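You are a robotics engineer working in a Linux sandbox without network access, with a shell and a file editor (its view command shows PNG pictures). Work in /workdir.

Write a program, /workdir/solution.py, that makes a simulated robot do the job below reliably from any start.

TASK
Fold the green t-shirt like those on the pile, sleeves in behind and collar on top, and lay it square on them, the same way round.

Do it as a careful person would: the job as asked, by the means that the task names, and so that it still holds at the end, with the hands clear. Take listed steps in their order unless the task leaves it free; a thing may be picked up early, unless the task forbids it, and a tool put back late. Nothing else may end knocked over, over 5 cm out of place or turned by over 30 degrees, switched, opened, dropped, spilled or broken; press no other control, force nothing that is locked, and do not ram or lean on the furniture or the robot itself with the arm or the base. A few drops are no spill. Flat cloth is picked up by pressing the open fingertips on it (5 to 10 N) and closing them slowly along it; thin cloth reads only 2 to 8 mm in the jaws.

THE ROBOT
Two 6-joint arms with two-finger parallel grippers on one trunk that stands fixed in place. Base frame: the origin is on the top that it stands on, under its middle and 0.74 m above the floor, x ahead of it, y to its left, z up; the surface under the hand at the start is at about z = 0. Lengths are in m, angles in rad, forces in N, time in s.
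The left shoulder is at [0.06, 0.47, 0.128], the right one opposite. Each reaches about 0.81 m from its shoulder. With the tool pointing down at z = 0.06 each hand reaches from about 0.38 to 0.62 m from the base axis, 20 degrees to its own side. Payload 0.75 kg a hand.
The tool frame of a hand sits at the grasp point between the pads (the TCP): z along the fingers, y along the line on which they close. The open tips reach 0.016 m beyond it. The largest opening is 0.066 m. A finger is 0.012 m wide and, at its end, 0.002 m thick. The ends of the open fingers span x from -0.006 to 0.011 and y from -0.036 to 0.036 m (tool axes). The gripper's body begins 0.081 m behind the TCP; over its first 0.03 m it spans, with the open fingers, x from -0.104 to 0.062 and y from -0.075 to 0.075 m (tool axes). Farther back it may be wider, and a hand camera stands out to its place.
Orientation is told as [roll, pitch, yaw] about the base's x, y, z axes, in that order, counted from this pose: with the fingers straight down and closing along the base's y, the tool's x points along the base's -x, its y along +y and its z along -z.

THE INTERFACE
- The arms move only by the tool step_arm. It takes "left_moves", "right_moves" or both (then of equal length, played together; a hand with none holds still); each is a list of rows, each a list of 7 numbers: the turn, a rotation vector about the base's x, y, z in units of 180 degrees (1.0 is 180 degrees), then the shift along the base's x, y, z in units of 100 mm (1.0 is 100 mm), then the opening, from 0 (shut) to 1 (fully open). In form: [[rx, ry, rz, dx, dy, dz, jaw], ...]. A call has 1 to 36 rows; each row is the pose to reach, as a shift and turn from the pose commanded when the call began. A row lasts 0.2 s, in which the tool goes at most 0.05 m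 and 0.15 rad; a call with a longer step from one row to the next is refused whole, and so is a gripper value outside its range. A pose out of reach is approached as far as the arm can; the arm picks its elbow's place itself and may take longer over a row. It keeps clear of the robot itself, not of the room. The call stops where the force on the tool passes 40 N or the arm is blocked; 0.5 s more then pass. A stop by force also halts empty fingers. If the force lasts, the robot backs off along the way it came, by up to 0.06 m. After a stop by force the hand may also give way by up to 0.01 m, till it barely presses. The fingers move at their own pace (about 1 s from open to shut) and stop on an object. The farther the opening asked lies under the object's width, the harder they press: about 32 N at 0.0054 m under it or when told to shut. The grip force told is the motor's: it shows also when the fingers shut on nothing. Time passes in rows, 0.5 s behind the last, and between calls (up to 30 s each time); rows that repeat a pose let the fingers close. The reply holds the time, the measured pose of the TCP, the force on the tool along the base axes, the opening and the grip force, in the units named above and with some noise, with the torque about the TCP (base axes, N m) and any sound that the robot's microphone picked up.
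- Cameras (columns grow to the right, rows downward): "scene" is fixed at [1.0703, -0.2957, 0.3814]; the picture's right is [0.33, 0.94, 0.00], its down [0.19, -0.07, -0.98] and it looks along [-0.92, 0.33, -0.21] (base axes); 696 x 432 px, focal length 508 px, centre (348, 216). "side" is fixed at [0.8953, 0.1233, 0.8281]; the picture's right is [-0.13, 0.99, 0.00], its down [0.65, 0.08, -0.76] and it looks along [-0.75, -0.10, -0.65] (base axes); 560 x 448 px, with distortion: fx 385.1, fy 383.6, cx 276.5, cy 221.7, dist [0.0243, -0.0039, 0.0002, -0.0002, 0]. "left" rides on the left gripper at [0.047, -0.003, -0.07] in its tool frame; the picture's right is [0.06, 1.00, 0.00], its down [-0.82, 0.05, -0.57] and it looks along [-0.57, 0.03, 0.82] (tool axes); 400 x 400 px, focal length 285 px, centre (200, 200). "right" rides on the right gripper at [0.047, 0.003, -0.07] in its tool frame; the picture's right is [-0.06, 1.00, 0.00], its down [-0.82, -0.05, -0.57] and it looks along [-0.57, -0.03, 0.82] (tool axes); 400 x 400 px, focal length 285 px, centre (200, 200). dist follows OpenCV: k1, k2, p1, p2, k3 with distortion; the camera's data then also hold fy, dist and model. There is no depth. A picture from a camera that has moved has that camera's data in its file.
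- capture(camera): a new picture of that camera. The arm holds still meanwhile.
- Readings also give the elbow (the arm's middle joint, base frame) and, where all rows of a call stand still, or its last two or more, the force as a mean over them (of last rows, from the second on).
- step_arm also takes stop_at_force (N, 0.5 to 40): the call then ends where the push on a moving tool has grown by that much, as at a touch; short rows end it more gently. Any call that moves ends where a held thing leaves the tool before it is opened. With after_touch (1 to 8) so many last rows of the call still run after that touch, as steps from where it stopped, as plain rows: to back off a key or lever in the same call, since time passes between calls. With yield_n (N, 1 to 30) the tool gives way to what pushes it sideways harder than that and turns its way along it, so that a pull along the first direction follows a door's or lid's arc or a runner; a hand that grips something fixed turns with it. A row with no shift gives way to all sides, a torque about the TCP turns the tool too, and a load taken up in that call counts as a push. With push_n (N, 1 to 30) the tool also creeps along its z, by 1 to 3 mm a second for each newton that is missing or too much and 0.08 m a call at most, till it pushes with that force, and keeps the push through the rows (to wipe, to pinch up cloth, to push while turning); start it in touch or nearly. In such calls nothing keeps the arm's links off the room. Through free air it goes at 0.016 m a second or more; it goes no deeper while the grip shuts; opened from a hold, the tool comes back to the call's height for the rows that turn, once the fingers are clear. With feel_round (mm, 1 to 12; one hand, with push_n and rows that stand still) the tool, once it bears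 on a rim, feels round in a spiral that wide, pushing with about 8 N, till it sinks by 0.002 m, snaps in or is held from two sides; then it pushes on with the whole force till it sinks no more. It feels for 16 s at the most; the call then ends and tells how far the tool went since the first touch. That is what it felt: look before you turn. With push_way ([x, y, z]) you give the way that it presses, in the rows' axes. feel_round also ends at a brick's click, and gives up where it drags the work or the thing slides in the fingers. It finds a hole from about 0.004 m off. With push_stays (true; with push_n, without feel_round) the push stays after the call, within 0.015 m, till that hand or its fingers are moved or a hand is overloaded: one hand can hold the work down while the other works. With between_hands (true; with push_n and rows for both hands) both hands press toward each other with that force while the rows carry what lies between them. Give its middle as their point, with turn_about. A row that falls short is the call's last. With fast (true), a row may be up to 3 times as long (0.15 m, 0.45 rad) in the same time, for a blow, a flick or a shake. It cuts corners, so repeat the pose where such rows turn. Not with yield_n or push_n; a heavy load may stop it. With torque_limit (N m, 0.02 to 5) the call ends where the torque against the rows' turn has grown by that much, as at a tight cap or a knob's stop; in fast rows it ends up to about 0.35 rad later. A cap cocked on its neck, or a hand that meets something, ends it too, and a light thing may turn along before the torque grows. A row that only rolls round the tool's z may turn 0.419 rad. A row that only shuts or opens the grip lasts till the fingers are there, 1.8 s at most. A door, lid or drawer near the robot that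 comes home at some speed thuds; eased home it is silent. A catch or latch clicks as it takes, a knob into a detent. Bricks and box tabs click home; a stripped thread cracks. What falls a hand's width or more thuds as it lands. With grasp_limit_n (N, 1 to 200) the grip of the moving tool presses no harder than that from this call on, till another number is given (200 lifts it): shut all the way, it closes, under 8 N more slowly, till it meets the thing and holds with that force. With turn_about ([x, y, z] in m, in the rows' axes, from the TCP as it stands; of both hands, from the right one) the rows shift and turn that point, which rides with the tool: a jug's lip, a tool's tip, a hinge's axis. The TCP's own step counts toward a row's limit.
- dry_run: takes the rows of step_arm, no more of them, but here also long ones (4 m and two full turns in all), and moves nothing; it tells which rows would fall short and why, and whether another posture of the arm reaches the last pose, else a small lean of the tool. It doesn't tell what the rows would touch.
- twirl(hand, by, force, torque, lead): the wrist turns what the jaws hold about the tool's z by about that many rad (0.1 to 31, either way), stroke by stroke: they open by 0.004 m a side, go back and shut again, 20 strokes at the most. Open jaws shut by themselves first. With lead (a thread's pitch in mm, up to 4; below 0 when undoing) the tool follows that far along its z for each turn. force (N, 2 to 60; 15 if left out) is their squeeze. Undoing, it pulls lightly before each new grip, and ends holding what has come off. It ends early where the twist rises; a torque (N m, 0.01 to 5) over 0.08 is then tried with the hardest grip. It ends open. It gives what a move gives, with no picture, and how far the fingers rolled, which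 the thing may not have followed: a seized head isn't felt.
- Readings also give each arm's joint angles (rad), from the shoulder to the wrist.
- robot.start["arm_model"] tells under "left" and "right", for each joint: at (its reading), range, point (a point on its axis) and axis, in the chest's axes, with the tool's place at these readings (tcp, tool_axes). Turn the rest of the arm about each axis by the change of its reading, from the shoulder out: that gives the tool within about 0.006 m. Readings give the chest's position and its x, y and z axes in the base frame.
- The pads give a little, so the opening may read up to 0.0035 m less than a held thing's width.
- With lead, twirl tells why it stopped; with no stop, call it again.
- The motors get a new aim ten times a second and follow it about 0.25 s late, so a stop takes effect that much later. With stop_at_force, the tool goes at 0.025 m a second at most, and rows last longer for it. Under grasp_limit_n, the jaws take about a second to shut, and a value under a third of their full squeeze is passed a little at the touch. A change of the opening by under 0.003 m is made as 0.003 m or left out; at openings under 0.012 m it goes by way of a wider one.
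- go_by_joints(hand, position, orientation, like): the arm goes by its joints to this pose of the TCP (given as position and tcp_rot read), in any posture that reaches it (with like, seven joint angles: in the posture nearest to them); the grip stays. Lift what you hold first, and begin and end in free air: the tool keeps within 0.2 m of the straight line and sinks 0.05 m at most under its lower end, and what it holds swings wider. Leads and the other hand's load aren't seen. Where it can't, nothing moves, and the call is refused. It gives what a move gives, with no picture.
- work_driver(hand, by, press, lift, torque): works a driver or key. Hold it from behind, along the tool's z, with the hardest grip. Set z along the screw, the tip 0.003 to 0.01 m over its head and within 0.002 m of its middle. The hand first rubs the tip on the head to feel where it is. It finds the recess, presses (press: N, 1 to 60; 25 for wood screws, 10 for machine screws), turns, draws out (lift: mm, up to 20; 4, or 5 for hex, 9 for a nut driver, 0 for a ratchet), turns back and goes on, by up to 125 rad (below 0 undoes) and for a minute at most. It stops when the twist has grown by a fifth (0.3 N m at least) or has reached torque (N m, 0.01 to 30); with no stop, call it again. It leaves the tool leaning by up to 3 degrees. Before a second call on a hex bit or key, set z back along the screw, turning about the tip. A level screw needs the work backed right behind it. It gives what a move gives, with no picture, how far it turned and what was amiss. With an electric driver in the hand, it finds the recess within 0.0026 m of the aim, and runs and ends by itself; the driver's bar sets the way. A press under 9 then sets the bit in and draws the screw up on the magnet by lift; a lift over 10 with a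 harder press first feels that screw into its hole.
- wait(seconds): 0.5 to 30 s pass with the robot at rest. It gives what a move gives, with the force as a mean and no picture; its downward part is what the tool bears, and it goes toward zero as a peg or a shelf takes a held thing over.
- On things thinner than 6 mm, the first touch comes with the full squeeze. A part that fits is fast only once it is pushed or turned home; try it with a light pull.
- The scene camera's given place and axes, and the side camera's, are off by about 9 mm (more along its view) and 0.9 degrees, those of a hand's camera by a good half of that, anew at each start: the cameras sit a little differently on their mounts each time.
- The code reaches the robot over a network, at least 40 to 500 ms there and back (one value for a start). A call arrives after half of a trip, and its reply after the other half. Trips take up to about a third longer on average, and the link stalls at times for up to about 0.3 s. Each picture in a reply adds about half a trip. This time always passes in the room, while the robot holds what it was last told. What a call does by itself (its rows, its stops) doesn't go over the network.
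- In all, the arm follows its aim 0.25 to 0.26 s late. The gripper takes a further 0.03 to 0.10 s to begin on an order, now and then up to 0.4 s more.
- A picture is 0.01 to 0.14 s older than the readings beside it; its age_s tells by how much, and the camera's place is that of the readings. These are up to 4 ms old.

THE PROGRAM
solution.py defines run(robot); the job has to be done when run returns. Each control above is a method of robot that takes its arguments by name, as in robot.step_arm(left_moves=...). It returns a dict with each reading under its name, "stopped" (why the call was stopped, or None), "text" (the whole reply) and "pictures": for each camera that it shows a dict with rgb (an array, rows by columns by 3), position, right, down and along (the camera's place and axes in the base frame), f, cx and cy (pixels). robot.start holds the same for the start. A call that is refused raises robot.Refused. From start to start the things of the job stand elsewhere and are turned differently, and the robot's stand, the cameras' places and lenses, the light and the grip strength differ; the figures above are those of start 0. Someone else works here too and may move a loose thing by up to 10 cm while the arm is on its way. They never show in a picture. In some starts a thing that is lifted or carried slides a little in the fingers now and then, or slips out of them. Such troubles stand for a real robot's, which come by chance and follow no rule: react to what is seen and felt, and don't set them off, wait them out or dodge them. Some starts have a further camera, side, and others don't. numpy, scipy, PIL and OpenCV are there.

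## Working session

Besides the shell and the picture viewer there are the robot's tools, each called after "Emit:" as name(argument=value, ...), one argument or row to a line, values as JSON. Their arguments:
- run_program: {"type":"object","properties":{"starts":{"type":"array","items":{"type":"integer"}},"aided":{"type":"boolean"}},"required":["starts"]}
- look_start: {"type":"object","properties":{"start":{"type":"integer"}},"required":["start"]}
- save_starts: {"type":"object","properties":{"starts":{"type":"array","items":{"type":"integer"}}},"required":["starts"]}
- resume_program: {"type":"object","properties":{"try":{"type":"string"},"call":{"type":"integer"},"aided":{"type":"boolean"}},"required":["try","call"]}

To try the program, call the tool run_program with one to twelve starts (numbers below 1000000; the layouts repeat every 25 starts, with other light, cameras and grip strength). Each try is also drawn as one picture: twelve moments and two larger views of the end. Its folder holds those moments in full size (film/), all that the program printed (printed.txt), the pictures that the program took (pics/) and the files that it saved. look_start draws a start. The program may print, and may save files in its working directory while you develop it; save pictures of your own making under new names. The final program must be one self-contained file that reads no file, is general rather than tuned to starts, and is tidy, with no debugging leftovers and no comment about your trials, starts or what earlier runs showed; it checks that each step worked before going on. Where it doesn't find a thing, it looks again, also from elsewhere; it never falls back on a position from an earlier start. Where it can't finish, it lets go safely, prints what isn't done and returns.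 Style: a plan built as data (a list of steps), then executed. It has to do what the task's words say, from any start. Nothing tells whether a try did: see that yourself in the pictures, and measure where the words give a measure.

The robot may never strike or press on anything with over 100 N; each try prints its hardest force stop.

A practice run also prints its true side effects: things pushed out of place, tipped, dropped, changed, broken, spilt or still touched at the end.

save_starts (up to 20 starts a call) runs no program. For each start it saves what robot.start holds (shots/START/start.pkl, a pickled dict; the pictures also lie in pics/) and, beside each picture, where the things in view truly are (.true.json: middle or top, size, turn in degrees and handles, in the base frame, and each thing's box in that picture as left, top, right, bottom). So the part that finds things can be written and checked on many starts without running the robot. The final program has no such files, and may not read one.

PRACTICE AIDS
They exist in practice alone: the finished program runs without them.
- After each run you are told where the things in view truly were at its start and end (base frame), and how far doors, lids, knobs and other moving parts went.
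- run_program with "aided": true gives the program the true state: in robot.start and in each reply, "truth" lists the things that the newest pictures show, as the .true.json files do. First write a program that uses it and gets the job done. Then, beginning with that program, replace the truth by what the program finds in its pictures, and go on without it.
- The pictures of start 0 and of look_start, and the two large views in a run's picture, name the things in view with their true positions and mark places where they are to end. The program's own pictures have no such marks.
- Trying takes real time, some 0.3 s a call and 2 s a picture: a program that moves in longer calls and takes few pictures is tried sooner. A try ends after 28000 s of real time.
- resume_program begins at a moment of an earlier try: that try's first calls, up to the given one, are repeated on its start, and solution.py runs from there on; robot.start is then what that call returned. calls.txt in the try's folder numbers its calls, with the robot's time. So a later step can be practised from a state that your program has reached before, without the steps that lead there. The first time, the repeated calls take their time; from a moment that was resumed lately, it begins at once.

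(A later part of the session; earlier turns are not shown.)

View /workdir/tmp/a.jpg

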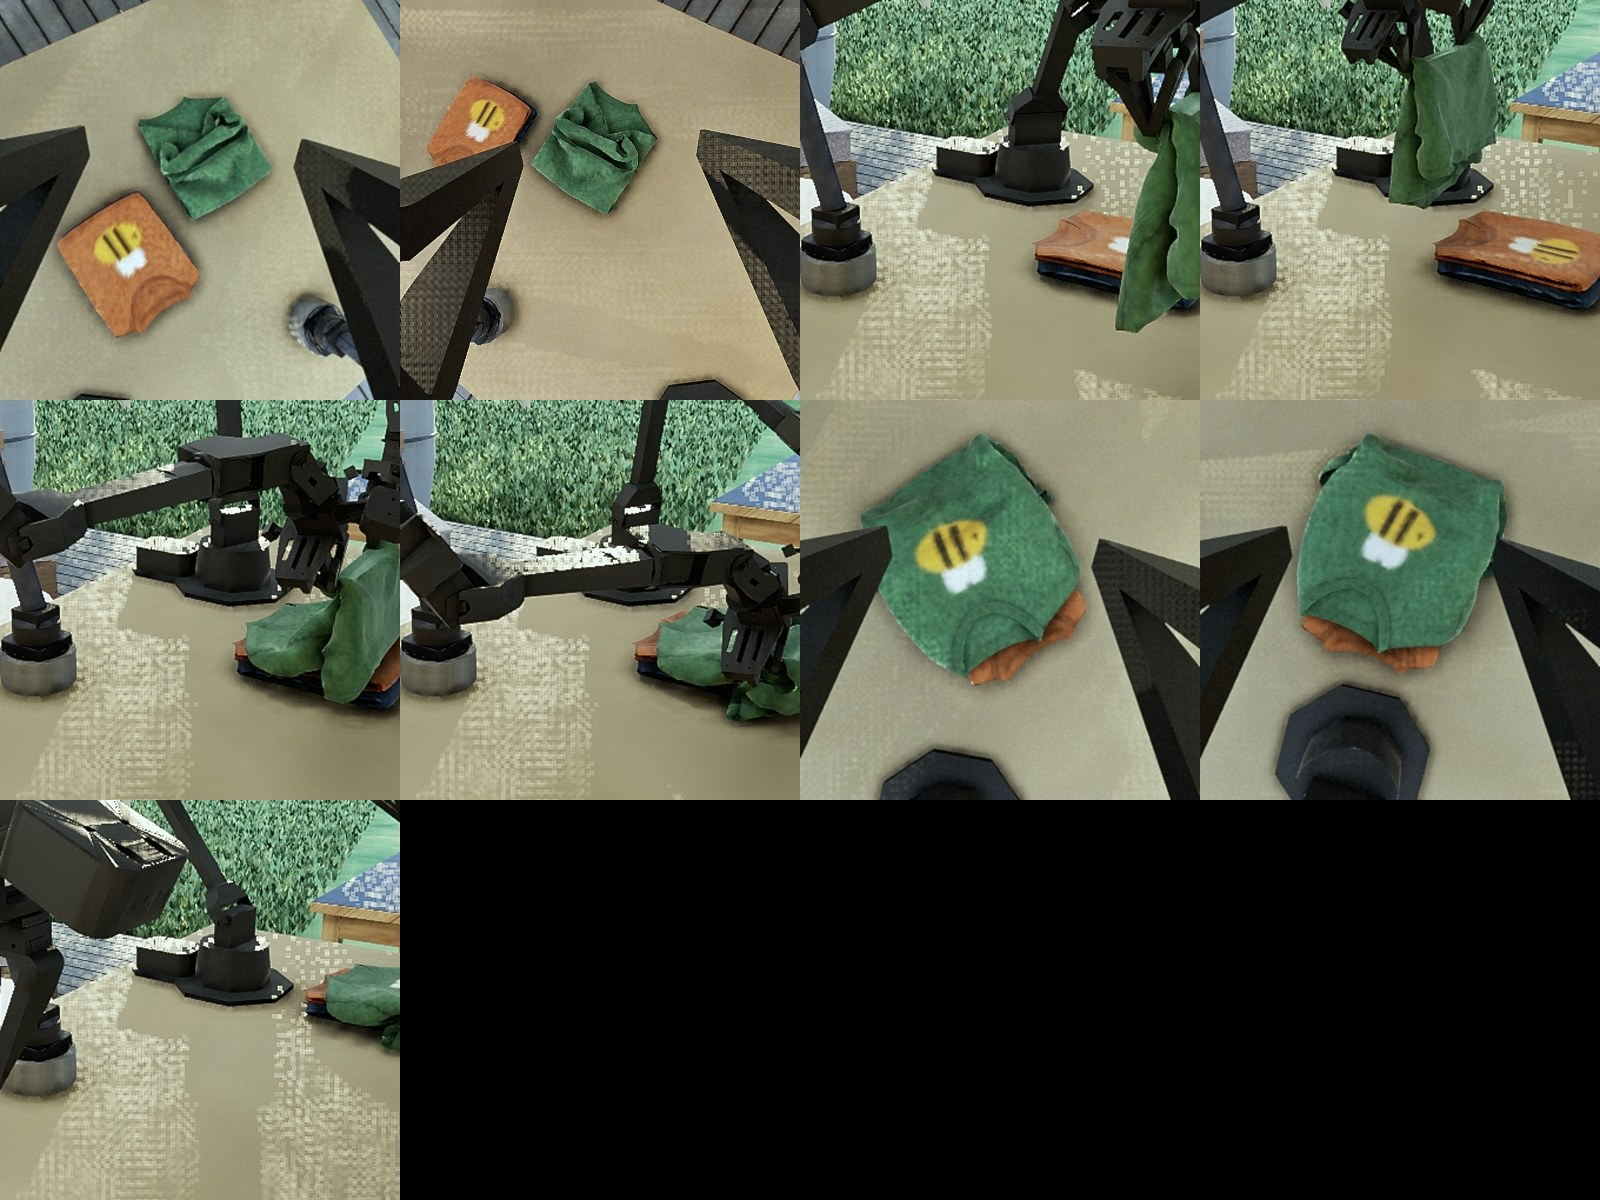

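```bash
cd /workdir; ls; ls dev src runs; wc -l src/*.py dev/*.py; cat src/a_kin.py src/b_cam.py
```

```text
dev
mont.py
pics
runs
shots
solution.py
src
start0
tmp
dev:
base.py
cal1.py
cal2.py
cal3.py
common.py
e1.py
e2.py
e3.py
e4.py
e5.py
e6.py
err.py
harness.py
kin.py
lib.py
mk.sh
mont.py
pics.py
r1.py
r2.py
res.py
sheet.py
surv.py
surv2.py
t1.py
t2.py
t3.py
t4.py
t5.py
t6.py
t7.py

runs:
003_start0
004_start0
004_start2
004_start5
004_start7
005_start0
005_start1
005_start11
005_start13
005_start15
005_start2
005_start22
005_start24
005_start4
005_start6
005_start7
005_start9
006_start0
006_start1
006_start11
006_start13
006_start2
006_start4
006_start7
006_start9
007_start0
007_start1
007_start11
007_start13
007_start15
007_start2
007_start22
007_start4
007_start5
007_start6
007_start7
007_start9
008_start0
008_start1
008_start11
008_start13
008_start15
008_start2
008_start22
008_start4
008_start5
008_start6
008_start7
008_start9
009_start1
010_start1
011_start1

src:
a_kin.py
b_cam.py
c_rig.py
d_setup.py
e_see.py
f_hands.py
  168 src/a_kin.py
  135 src/b_cam.py
  100 src/c_rig.py
   32 src/d_setup.py
   85 src/e_see.py
   63 src/f_hands.py
   57 dev/base.py
   27 dev/cal1.py
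   47 dev/cal2.py
   56 dev/cal3.py
  152 dev/common.py
   20 dev/e1.py
   17 dev/e2.py
    8 dev/e3.py
   46 dev/e4.py
   69 dev/e5.py
   14 dev/e6.py
    1 dev/err.py
   38 dev/harness.py
   20 dev/kin.py
   29 dev/lib.py
   14 dev/mont.py
    9 dev/pics.py
   31 dev/r1.py
   33 dev/r2.py
    4 dev/res.py
    9 dev/sheet.py
   19 dev/surv.py
   15 dev/surv2.py
   12 dev/t1.py
   18 dev/t2.py
    9 dev/t3.py
   14 dev/t4.py
    9 dev/t5.py
    7 dev/t6.py
   10 dev/t7.py
 1397 total
import itertools
import math

import cv2
import numpy as np
from scipy import ndimage
from scipy.optimize import least_squares
from scipy.spatial.transform import Rotation

# ---------------------------------------------------------------- kinematics

HANDS = ("left", "right")
SIDE = {"left": 1.0, "right": -1.0}
SHOULDER = {h: np.array([0.06, 0.47 * SIDE[h], 0.128]) for h in HANDS}
JOINT_SIGNS = {"left": np.array([-1, 1, 1, -1, 1, -1]), "right": np.ones(6)}
UPPER_ARM, ELBOW_SET, FOREARM, WRIST_TO_TCP = 0.3059, 0.1974, 0.3, 0.2
JOINT_LOW = np.array([-3.0, -1.75, 0.2, -2.9, 0.25, -2.97])
JOINT_HIGH = np.array([3.0, 1.19, 2.9, 2.9, 2.15, 2.97])
FINGERS_DOWN = np.diag([-1.0, 1.0, -1.0])
CAMERA_IN_TOOL, CAMERA_TILT = np.array([0.047, 0.0, -0.07]), 0.609
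TIP, MAX_GAP, STRETCHED = 0.016, 0.066, 0.596


class Trouble(Exception):
    """A step did not work out."""


def turn(vector):
    return Rotation.from_rotvec(vector).as_matrix()


def turn_of(matrix):
    return Rotation.from_matrix(matrix).as_rotvec()


def rot_y(a):
    c, s = math.cos(a), math.sin(a)
    return np.array([[c, 0, s], [0, 1, 0], [-s, 0, c]])


def rot_z(a):
    c, s = math.cos(a), math.sin(a)
    return np.array([[c, -s, 0], [s, c, 0], [0, 0, 1]])


def wrap(a):
    return (a + math.pi) % (2 * math.pi) - math.pi


def norm(v):
    return float(np.linalg.norm(v))


def unit(v):
    return np.asarray(v, float) / max(norm(v), 1e-9)


def heading(v):
    return math.atan2(v[1], v[0])


def towards(a):
    return np.array([math.cos(a), math.sin(a)])


def left_of(v):
    return np.array([-v[1], v[0]])


def at(xy, z):
    return np.array([xy[0], xy[1], z])


def forward(hand, q):
    """Tool position and axes at these joint angles."""
    waist = rot_z(q[0])
    forearm = waist @ rot_y(q[1] + q[2])
    axes = forearm @ rot_z(q[3]) @ rot_y(q[4]) @ rot_z(q[5])
    elbow = SHOULDER[hand] + UPPER_ARM * (waist @ rot_y(q[1] + ELBOW_SET))[:, 2]
    return elbow + FOREARM * forearm[:, 2] + WRIST_TO_TCP * axes[:, 2], axes


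def inverse(hand, position, axes):
    """Joint angles for a tool pose; the arm is taken as stretched where the pose is too far."""
    w = position - WRIST_TO_TCP * axes[:, 2] - SHOULDER[hand]
    d = np.clip(norm(w), 0.05, UPPER_ARM + FOREARM - 1e-6)
    lean = math.atan2(norm(w[:2]), w[2])
    upper = lean - math.acos((UPPER_ARM ** 2 + d * d - FOREARM ** 2) / (2 * UPPER_ARM * d))
    fore = lean + math.acos((FOREARM ** 2 + d * d - UPPER_ARM ** 2) / (2 * FOREARM * d))
    m = (rot_z(heading(w)) @ rot_y(fore)).T @ axes
    return np.array([heading(w), upper - ELBOW_SET, fore - upper + ELBOW_SET, math.atan2(m[1, 2], m[0, 2]),
                     math.acos(np.clip(m[2, 2], -1, 1)), math.atan2(m[2, 1], -m[2, 0])])


def within_limits(q):
    return bool(np.all(q > JOINT_LOW) and np.all(q < JOINT_HIGH)) and q[2] > 0.55


def outward(hand, position):
    return heading(position[:2] - SHOULDER[hand][:2])


# A pose is one vector: the TCP's place, the lean of the fingers (the way that they point off
# the plumb line, in rad), the yaw (at 0 the jaws close along y) and the opening in m.
Z, LEAN, YAW, GAP = 2, slice(3, 5), 5, 6


def axes_of(pose):
    return turn([pose[4], -pose[3], 0.0]) @ rot_z(pose[YAW]) @ FINGERS_DOWN


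def pose_of(hand, position, axes, gap):
    lean = unit(axes[:2, 2]) * math.acos(np.clip(-axes[2, 2], -1, 1))
    yaw = heading((turn([-lean[1], lean[0], 0.0]) @ axes @ FINGERS_DOWN)[:, 0])
    out = outward(hand, position)
    return np.r_[position, lean, out + wrap(yaw - out), gap]


def changed(pose, xy=None, z=None, gap=None):
    pose = pose.copy()
    for index, value in ((slice(0, 2), xy), (Z, z), (GAP, gap)):
        if value is not None:
            pose[index] = value
    return pose


def reachable(hand, pose):
    return within_limits(inverse(hand, pose[:3], axes_of(pose)))


def fitted(hand, pose):
    """The pose, with the fingers leaning away from the shoulder as much more as it takes to get there;
    where no lean is enough, it is drawn in toward the shoulder."""
    pose = pose.copy()
    leans = pose[LEAN] + np.arange(0.0, 1.7, 0.01)[:, None] * towards(outward(hand, pose))
    angles = np.linalg.norm(leans, axis=1, keepdims=True)
    fingers = np.hstack([leans * np.sinc(angles / math.pi), -np.cos(angles)])
    for _ in range(60):
        wrists = pose[:3] - WRIST_TO_TCP * fingers - SHOULDER[hand]
        far, level = np.linalg.norm(wrists, axis=1), np.linalg.norm(wrists[:, :2], axis=1)
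        fore = np.arctan2(level, wrists[:, 2]) + np.arccos(
            np.clip((FOREARM ** 2 + far ** 2 - UPPER_ARM ** 2) / (2 * FOREARM * far), -1, 1))
        bend = np.arccos(np.clip(np.sin(fore) * (wrists[:, :2] * fingers[:, :2]).sum(1) / level
                                 + np.cos(fore) * fingers[:, 2], -1, 1))
        good = (far < STRETCHED) & (bend < JOINT_HIGH[4])
        if good.any():
            pose[LEAN] = leans[good.argmax()]
            break
        pose[:3] -= 0.005 * unit(pose[:3] - SHOULDER[hand])
    return pose


def looking(hand, camera, target, roll):
    """A pose that aims the hand's camera from there at the target, with the wrist near that roll; or None."""
    along = unit(at(target, 0.0) - camera)
    s, c = math.sin(CAMERA_TILT), math.cos(CAMERA_TILT)
    options = []
    for angle in np.radians(np.arange(0, 360, 6)):
        down = at(towards(angle), 0.0)
        down = unit(down - along * (along @ down))
        z, x = c * along - s * down, -s * along - c * down
        axes = np.column_stack([x, np.cross(z, x), z])
        position = camera - axes @ CAMERA_IN_TOOL
        q = inverse(hand, position, axes)
        pose = pose_of(hand, position, axes, MAX_GAP)
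        if within_limits(q) and abs(q[3]) < 1.4 and (pose[YAW] - outward(hand, position)) * q[5] < 1.0:
            options.append((abs(q[5] - roll), pose))
    return min(options, key=lambda option: option[0])[1] if options else None


# ------------------------------------------------- hand cameras, calibration

# How far an arm may be off: six joint zeros, then the camera mount's turn and shift.
ERROR_SCALE = np.array([0.02, 0.008, 0.008, 0.06, 0.025, 0.05, 0.008, 0.008, 0.008, 0.004, 0.004, 0.004])
# What the open fingers hide in a hand camera's picture, as shares of its size.
FINGER_OUTLINES = ([(0, 0.4), (0.27, 0.325), (0.3, 0.42), (0.13, 1), (0, 1)],
                   [(1, 0.4), (0.7, 0.32), (0.68, 0.42), (0.87, 1), (1, 1)])


class View:
    """A hand camera's picture and where it was taken from."""

    def __init__(self, hand, picture, joints):
        self.hand, self.joints, self.rgb = hand, joints, np.asarray(picture["rgb"])
        self.focal, self.centre = picture["f"], np.array([picture["cx"], picture["cy"]]) - 0.5
        tool, tool_axes = forward(hand, joints)
        self.mount = tool_axes.T @ (np.asarray(picture["position"]) - tool)
        self.mount_axes = tool_axes.T @ np.column_stack([picture[k] for k in ("right", "down", "along")])
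        self.clear = np.full(self.rgb.shape[:2], 255, np.uint8)
        for outline in FINGER_OUTLINES:
            cv2.fillPoly(self.clear, [np.int32(np.array(outline) * self.clear.shape[::-1])], 0)
        self.correct(np.zeros(12))

    def correct(self, error):
        tool, tool_axes = forward(self.hand, self.joints + error[:6])
        self.position = tool + tool_axes @ (self.mount + error[9:])
        self.axes = tool_axes @ turn(error[6:9]) @ self.mount_axes
        return self

    def project(self, points):
        local = (points - self.position) @ self.axes
        depth = local[..., 2:]
        return np.where(depth > 0.02, self.centre + self.focal * local[..., :2] / np.maximum(depth, 0.02), -99.0)

    def rays(self, pixels):
        """Directions of these pixels in the camera's own axes."""
        d = np.column_stack([(pixels - self.centre) / self.focal, np.ones(len(pixels))])
        return d / np.linalg.norm(d, axis=1, keepdims=True)


class Grid:
    """A raster on a level plane, seen from above: x grows to the right, y with the row."""

    def __init__(self, low, high, cell):
        self.low, self.cell = np.array(low, float), cell
        self.xy = np.stack(np.meshgrid(np.arange(low[0], high[0], cell), np.arange(low[1], high[1], cell)), -1)
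        self.shape = self.xy.shape[:2]

    def points(self, z):
        return np.dstack([self.xy, np.full(self.shape, z)])

    def metres(self, pixels):
        return self.low + np.asarray(pixels, float) * self.cell

    def pixels(self, xy):
        return (np.asarray(xy) - self.low) / self.cell

    def warp(self, view, z):
        """The picture laid on the plane at height z, and where it shows anything of it."""
        uv = view.project(self.points(z)).astype(np.float32)
        return (cv2.remap(view.rgb, uv, None, cv2.INTER_LINEAR, borderMode=cv2.BORDER_REPLICATE),
                cv2.remap(view.clear, uv, None, cv2.INTER_NEAREST) > 0)


def landmarks(view, grid, z=0.03):
    """Upright SIFT features of the picture as seen from above: places, rays and descriptors."""
    rgb, seen = grid.warp(view, z)
    seen &= np.linalg.norm(grid.points(z) - view.position, axis=-1) < 0.85
    grey = np.uint8(255 * (cv2.cvtColor(rgb, cv2.COLOR_RGB2GRAY) / 255) ** 0.7)
    grey = cv2.GaussianBlur(grey, (0, 0), 1.0)
    sift = cv2.SIFT_create(nfeatures=900, contrastThreshold=0.018)
    found = sift.detect(grey, cv2.erode(np.uint8(seen), np.ones((9, 9), np.uint8)))
    found = list({(round(k.pt[0]), round(k.pt[1])): k for k in found if k.size > 3.5}.values())
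    if len(found) < 6:
        return None
    for k in found:
        k.angle = 0
    found, described = sift.compute(grey, found)
    xy = grid.metres([k.pt for k in found])
    rays = view.rays(view.project(np.column_stack([xy, np.full(len(xy), z)])))
    return xy, rays, np.sqrt(described / (described.sum(1, keepdims=True) + 1e-6))


def pair_up(first, second):
    """Rays to the features that two pictures share."""
    (xy1, rays1, words1), (xy2, rays2, words2) = first, second
    cost = np.sqrt(np.maximum(0, 2 - 2 * words1 @ words2.T))
    cost[np.linalg.norm(xy1[:, None] - xy2[None], axis=-1) > 0.17] = 2
    best, own = cost.argmin(1), np.arange(len(xy1))
    two = np.partition(cost, 1, axis=1)
    good = (two[:, 0] < 0.75 * two[:, 1]) & (two[:, 0] < 0.42) & (cost.argmin(0)[best] == own)
    a, b = own[good], best[good]
    if len(a) >= 6:
        affine, agree = cv2.estimateAffine2D(xy1[a] * 1000, xy2[b] * 1000, ransacReprojThreshold=9)
        if affine is not None and agree.sum() >= 6:
            return np.hstack([rays1[a], rays2[b]])[agree[:, 0] > 0]
    return np.zeros((0, 6))


def calibrate(views):
    """Each arm's errors, from making the rays to shared features meet; also how many rays do meet per arm."""
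    grid = Grid((-0.15, -0.72), (0.8, 0.72), 0.0014)
    marks = [landmarks(view, grid) for view in views]
    pairs = [(i, j, *rays) for i, j in itertools.combinations(range(len(views)), 2)
             if marks[i] and marks[j] for rays in pair_up(marks[i], marks[j])]
    if len(pairs) < 30:
        return {hand: np.zeros(12) for hand in HANDS}, 0
    pairs = np.array(pairs)
    first, second = pairs[:, 0].astype(int), pairs[:, 1].astype(int)

    def errors(x):
        return dict(zip(HANDS, x.reshape(2, 12) * ERROR_SCALE))

    def misses(x):
        error = errors(x)
        axes = np.array([view.correct(error[view.hand]).axes for view in views])
        places = np.array([view.position for view in views])
        a = np.einsum("nij,nj->ni", axes[first], pairs[:, 2:5])
        b = np.einsum("nij,nj->ni", axes[second], pairs[:, 5:8])
        base = places[second] - places[first]
        scale = np.sqrt((np.cross(base, a) ** 2).sum(1) + (np.cross(base, b) ** 2).sum(1)) + 1e-6
        return (base * np.cross(a, b)).sum(1) / scale * views[0].focal

    def softened(x, pixels):
        miss = misses(x)
        return np.r_[np.sign(miss) * pixels * np.sqrt(np.log1p((miss / pixels) ** 2)), 2.0 * x]

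    x = np.zeros(24)
    for pixels in (8.0, 3.0, 1.0):
        x = least_squares(softened, x, args=(pixels,), diff_step=None, ftol=1e-4, max_nfev=30).x
    met = np.abs(misses(x)) < 1.5
    hands = np.array([view.hand for view in views])
    return errors(x), min(int((met & ((hands[first] == h) | (hands[second] == h))).sum()) for h in HANDS)
```

```bash
cd /workdir; cat src/c_rig.py src/d_setup.py src/e_see.py src/f_hands.py
```

```text
# -------------------------------------------------------------------- motion

class Rig:
    """Both arms, driven in true (calibrated) poses."""

    def __init__(self, robot):
        self.robot, self.reading = robot, robot.start
        self.error = {hand: np.zeros(12) for hand in HANDS}
        self.aim = {}
        for hand in HANDS:
            gap = self.gap(hand)
            self.aim[hand] = pose_of(hand, *self.read(hand), gap if gap > 0.015 else 0.0)

    def read(self, hand):
        """The tool's place and axes as the motors tell them."""
        return (np.array(self.reading[hand + "_position"], float),
                Rotation.from_euler("xyz", self.reading[hand + "_tcp_rot"]).as_matrix() @ FINGERS_DOWN)

    def joints(self, hand):
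        return np.delete(np.array(self.reading[hand + "_joint angles"], float), 2) * JOINT_SIGNS[hand]

    def gap(self, hand):
        return self.reading[hand + "_finger_gap"]

    def shifted(self, hand, position, axes, sign):
        """A read pose turned into the true one (sign 1), or the other way (sign -1)."""
        q = inverse(hand, position, axes)
        (p0, r0), (p1, r1) = forward(hand, q), forward(hand, q + sign * self.error[hand][:6])
        return position + p1 - p0, r1 @ r0.T @ axes

    def order(self, hand, pose):
        return self.shifted(hand, pose[:3], axes_of(pose), -1)

    def where(self, hand):
        """The pose that the hand has truly got to."""
        return pose_of(hand, *self.shifted(hand, *self.read(hand), 1), self.aim[hand][GAP])

    def set_error(self, error):
        orders = {hand: self.order(hand, self.aim[hand]) for hand in HANDS}
        self.error = error
        for hand in HANDS:
            self.aim[hand] = pose_of(hand, *self.shifted(hand, *orders[hand], 1), self.aim[hand][GAP])

    def play(self, rows, loaded=False, **options):
        """Run through these poses, one to a row; returns why the robot ended early, if it did."""
        for first in range(0, len(next(iter(rows.values()))), 36):
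            moves = {}
            for hand, poses in rows.items():
                origin, origin_axes = self.order(hand, self.aim[hand])
                moves[hand + "_moves"] = []
                for pose in poses[first:first + 36]:
                    position, axes = self.order(hand, pose)
                    row = np.r_[turn_of(axes @ origin_axes.T) / math.pi, (position - origin) * 10,
                                np.clip(pose[GAP] / MAX_GAP, 0, 1)]
                    moves[hand + "_moves"].append(row.tolist())
            self.reading = self.robot.step_arm(**moves, **options)
            ended = self.reading["stopped"] or next((key for key in self.reading if " hand " in key), None)
            for hand, poses in rows.items():
                self.aim[hand] = poses[first:first + 36][-1].copy()
                if ended or "push_n" in options:
                    self.aim[hand] = self.where(hand)
            if ended:
                return ended
        if not loaded:
            for hand in rows:
                self.aim[hand][:GAP] += 0.4 * np.clip(self.where(hand) - self.aim[hand], -0.03, 0.03)[:GAP]
        return None

    def rows(self, tracks, pace):
        """Cut the legs between poses into rows of at most `pace` metres that the arms can reach, both in step."""
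        def count(first, second, step):
            spans = [second[hand] - first[hand] for hand in tracks]
            return max(1, math.ceil(max(max(norm(s[:3]), (norm(s[LEAN]) + abs(s[YAW])) / 3) for s in spans) / step))

        def between(first, second, number):
            return [{hand: first[hand] + (second[hand] - first[hand]) * (k + 1) / number for hand in tracks}
                    for k in range(number)]

        paces = np.broadcast_to(pace, len(next(iter(tracks.values()))))
        rows, last = [dict(self.aim)], self.aim
        for leg, step in enumerate(paces):
            goal = {hand: tracks[hand][leg] for hand in tracks}
            ends = {hand: fitted(hand, goal[hand]) for hand in tracks}
            for row in between(last, ends, count(last, ends, step)):
                row = {hand: fitted(hand, row[hand]) for hand in tracks}
                rows += between(rows[-1], row, count(rows[-1], row, 0.14 if max(paces) > 0.046 else 0.048))
            last = ends
        return {hand: [row[hand] for row in rows[1:]] for hand in tracks}

    def move(self, tracks, pace=0.045, **options):
        """Go through each hand's poses in straight legs; pace is one length of row, or one for each leg."""
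        if np.max(pace) > 0.046:
            options["fast"] = True
        return self.play(self.rows(tracks, pace), **options)

    def look(self, hand):
        picture = self.robot.capture(camera=hand)["pictures"][hand]
        return View(hand, picture, self.joints(hand)).correct(self.error[hand])


# Calibration views for the left hand (the right one mirrors them): camera, aim on the table, wrist roll.
INNER_VIEWS = [((0.30, 0.14, 0.55), (0.30, -0.05), -2.8), ((0.42, 0.15, 0.40), (0.28, 0.05), -1.9),
               ((0.22, 0.12, 0.42), (0.22, 0.0), -1.0), ((0.24, 0.16, 0.36), (0.38, 0.0), 0.0),
               ((0.36, 0.20, 0.45), (0.36, 0.12), 1.0), ((0.28, 0.10, 0.38), (0.15, 0.02), 1.9),
               ((0.42, 0.18, 0.52), (0.36, 0.05), 2.8)]
OUTER_VIEWS = [((0.36, 0.42, 0.52), (0.36, 0.36), -2.6), ((0.45, 0.40, 0.38), (0.40, 0.45), -1.5),
               ((0.30, 0.48, 0.36), (0.42, 0.38), -0.5), ((0.30, 0.36, 0.36), (0.42, 0.42), 0.5),
               ((0.42, 0.50, 0.40), (0.34, 0.30), 1.5), ((0.40, 0.36, 0.50), (0.42, 0.42), 2.4),
               ((0.30, 0.40, 0.55), (0.25, 0.15), 2.8)]


def view_pose(hand, camera, target, roll):
    s = SIDE[hand]
    return looking(hand, np.array(camera) * [1, s, 1], np.array(target) * [1, s], roll * s)


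def home(hand, gap=MAX_GAP):
    return np.array([0.33, 0.44 * SIDE[hand], 0.28, 0.0, 0.0, 0.0, gap])


def tour(rig):
    rig.move({hand: [home(hand)] for hand in HANDS}, 0.09)
    stops = list(zip(INNER_VIEWS, OUTER_VIEWS[::-1]))
    stops += [(outer, inner) for inner, outer in stops[::-1]]
    views = []
    for stop in stops:
        poses = {hand: view_pose(hand, *spot) for hand, spot in zip(HANDS, stop)}
        rig.move({hand: [poses[hand]] * 3 for hand in HANDS}, 0.09)
        views += [rig.look(hand) for hand in HANDS]
    return views


# ---------------------------------------------------------- seeing the cloth

TABLE_GRID = Grid((-0.05, -0.6), (0.8, 0.6), 0.002)


def tones(rgb):
    """Logarithms of red over green and blue over green, and of the brightness."""
    logs = np.log(cv2.GaussianBlur(rgb.astype(np.float32), (0, 0), 0.8) + 4)
    return logs[..., 0] - logs[..., 1], logs[..., 2] - logs[..., 1], logs[..., 1]


def sort_colours(rgb):
    """Masks of green cloth, of yellow print and of the robot's black in a hand camera's picture."""
    red, blue, light = tones(rgb)
    warm = (red > 0.0) & (red < 0.45) & (blue < -0.08) & (blue > -0.7) & (light > 4.2)
    table = [np.median(t[warm]) if warm.sum() > 2000 else usual
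             for t, usual in ((red, 0.15), (blue, -0.32), (light, 5.1))]
    red, blue, light = red - table[0], blue - table[1], light - table[2]
    green = (red < -0.27) & (blue - red * -0.55 < 0.08) & (light > -2.6)
    yellow = (blue < -0.45) & (red > -0.15) & (red < 0.36) & (light > -1.2)
    black = ~green & ~yellow & (light < -1.05)
    return green, yellow, black


def largest(mask):
    labels, count = ndimage.label(mask)
    return labels == 1 + np.argmax(np.bincount(labels.ravel())[1:]) if count else mask


def disc(radius):
    return cv2.getStructuringElement(cv2.MORPH_ELLIPSE, (2 * radius + 1, 2 * radius + 1))


class Footprint:
    """The shirt as it lies on the table, put together from several pictures."""

    def __init__(self, views, z=0.006, grid=TABLE_GRID):
        self.grid, self.views = grid, views
        cloth, bare, green, yellow = (np.zeros(grid.shape) for _ in range(4))
        for view in views:
            uv = view.project(grid.points(z)).astype(np.float32)
            g, y, b, seen = (cv2.remap(np.float32(m), uv, None, cv2.INTER_LINEAR) > 0.5
                             for m in (*sort_colours(view.rgb), view.clear > 0))
            green += g & seen
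            yellow += y & seen
            cloth += (g | y) & seen
            bare += seen & ~g & ~y & ~b
        mask = cv2.morphologyEx(np.uint8(cloth > bare), cv2.MORPH_CLOSE, disc(2))
        labels, count = ndimage.label(cv2.morphologyEx(mask, cv2.MORPH_OPEN, disc(1)))
        greens = np.bincount(labels.ravel(), (green > 0).ravel(), count + 1)[1:]
        self.mask = ndimage.binary_fill_holes(labels == 1 + greens.argmax()) if count else labels > 0
        self.print = self.mask & (yellow > green)
        self.area = self.mask.sum() * grid.cell ** 2
        if self.area > 0:
            self.centre = grid.xy[self.mask].mean(0)
            contour = max(cv2.findContours(np.uint8(self.mask), cv2.RETR_EXTERNAL, cv2.CHAIN_APPROX_NONE)[0], key=len)
            self.outline = grid.metres(contour[:, 0])

    def tip(self, score):
        """The best-scoring point of the outline, and the way from it into the cloth."""
        point = self.outline[np.argmax(score(self.outline))]
        near = self.mask & (np.linalg.norm(self.grid.xy - point, axis=-1) < 0.05)
        return point, unit(self.grid.xy[near].mean(0) - point)

    def hem(self, width=0.3, depth=0.12):
        """The end that looks most like the lower edge of a flat body: its two corners, the way out over it,
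        and the share by which the cloth there differs from a rectangle."""
        points, cell = self.grid.xy[::2, ::2][self.mask[::2, ::2]], (2 * self.grid.cell) ** 2
        options = []
        for angle in np.radians(np.arange(0, 360, 2)):
            u, v = points @ towards(angle), points @ left_of(towards(angle))
            end = np.sort(u)[-min(len(u), round(0.01 * width / cell))] + 0.01
            band = u > end - depth
            middle = np.median(v[band])
            inside = (band & (u < end) & (np.abs(v - middle) < width / 2)).sum()
            options.append((1 + (band.sum() - 2 * inside) * cell / (width * depth), angle, end, middle))
        misfit, angle, end, middle = min(options)
        out = towards(angle)
        corners = []
        for side in (1, -1):
            near = np.linalg.norm(self.outline - end * out - (middle + side * width / 2) * left_of(out), axis=1) < 0.08
            corners.append(self.outline[np.argmax(self.outline @ (out + side * left_of(out)) + near)])
        return corners, out, misfit


# ------------------------------------------------------------ handling cloth

SURVEY_VIEW = ((0.34, 0.18, 0.57), (0.35, 0.07), 2.9)
QUICK, BRISK, STEADY, SLOW = 0.12, 0.07, 0.04, 0.015


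def other(hand):
    return HANDS[1 - HANDS.index(hand)]


def rise(rig, hands, z=0.12):
    """Take the hands that are near the table straight up, without haste."""
    low = [hand for hand in hands if rig.aim[hand][Z] < z - 0.02]
    if low:
        rig.move({hand: [changed(rig.aim[hand], z=z)] for hand in low}, STEADY)


def survey(rig, hands=HANDS):
    rise(rig, hands)
    rig.move({hand: [view_pose(hand, *SURVEY_VIEW)] * 2 for hand in hands}, QUICK)
    return Footprint([rig.look(hand) for hand in hands])


def pinch_pose(hand, xy, closing, gap, z=0.0, yaw_near=None, least=0.0):
    """Fingertips on the level z about xy, closing as nearly that way as they can; with a cost for the compromise."""
    out = outward(hand, xy)
    wanted = heading(closing) + math.pi / 2
    near = out if yaw_near is None else yaw_near
    wanted += math.pi * round((near - wanted) / math.pi)
    options = []
    for swing in (0.0, 0.2, -0.2, 0.4, -0.4, 0.6, -0.6, 0.9, -0.9, 1.2, -1.2):
        along = towards(wanted + swing)
        along = along if along @ towards(out) > 0 else -along
        for lean in np.arange(least, 0.8, 0.05):
            pose = np.r_[xy - TIP * math.sin(lean) * along, z + TIP * math.cos(lean), lean * along, wanted + swing, gap]
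            if reachable(hand, pose) and reachable(hand, changed(pose, z=z + 0.05)):
                options.append((abs(swing) + 0.7 * lean, pose))
                break
    return min(options, key=lambda option: option[0]) if options else (math.inf, None)


def pinch(rig, poses, push=7):
    """Press the open fingertips on the cloth and close them slowly along it."""
    rig.move({h: [changed(p, z=p[Z] + 0.14), changed(p, z=p[Z] + 0.03)] for h, p in poses.items()}, (QUICK, STEADY))
    rig.move({h: [changed(p, z=p[Z] + 0.004)] for h, p in poses.items()}, SLOW, loaded=True)
    rig.play({h: [rig.aim[h]] * 4 + [changed(rig.aim[h], gap=0.0)] for h in poses}, push_n=push)
    for _ in range(2):
        if any(rig.gap(hand) > 0.02 for hand in poses):
            rig.play({h: [changed(rig.aim[h], gap=0.0)] for h in poses}, loaded=True)
    for hand in poses:
        rig.aim[hand][GAP] = 0.0
    return all(rig.gap(hand) > 0.001 for hand in poses)


def let_go(rig, hands, gap=0.04):
    rig.play({h: [changed(rig.aim[h], gap=gap)] for h in hands}, loaded=True)


def upright(position, yaw):
    """A pose with shut fingers that point down."""
    return np.r_[position, 0.0, 0.0, yaw, 0.0]
```

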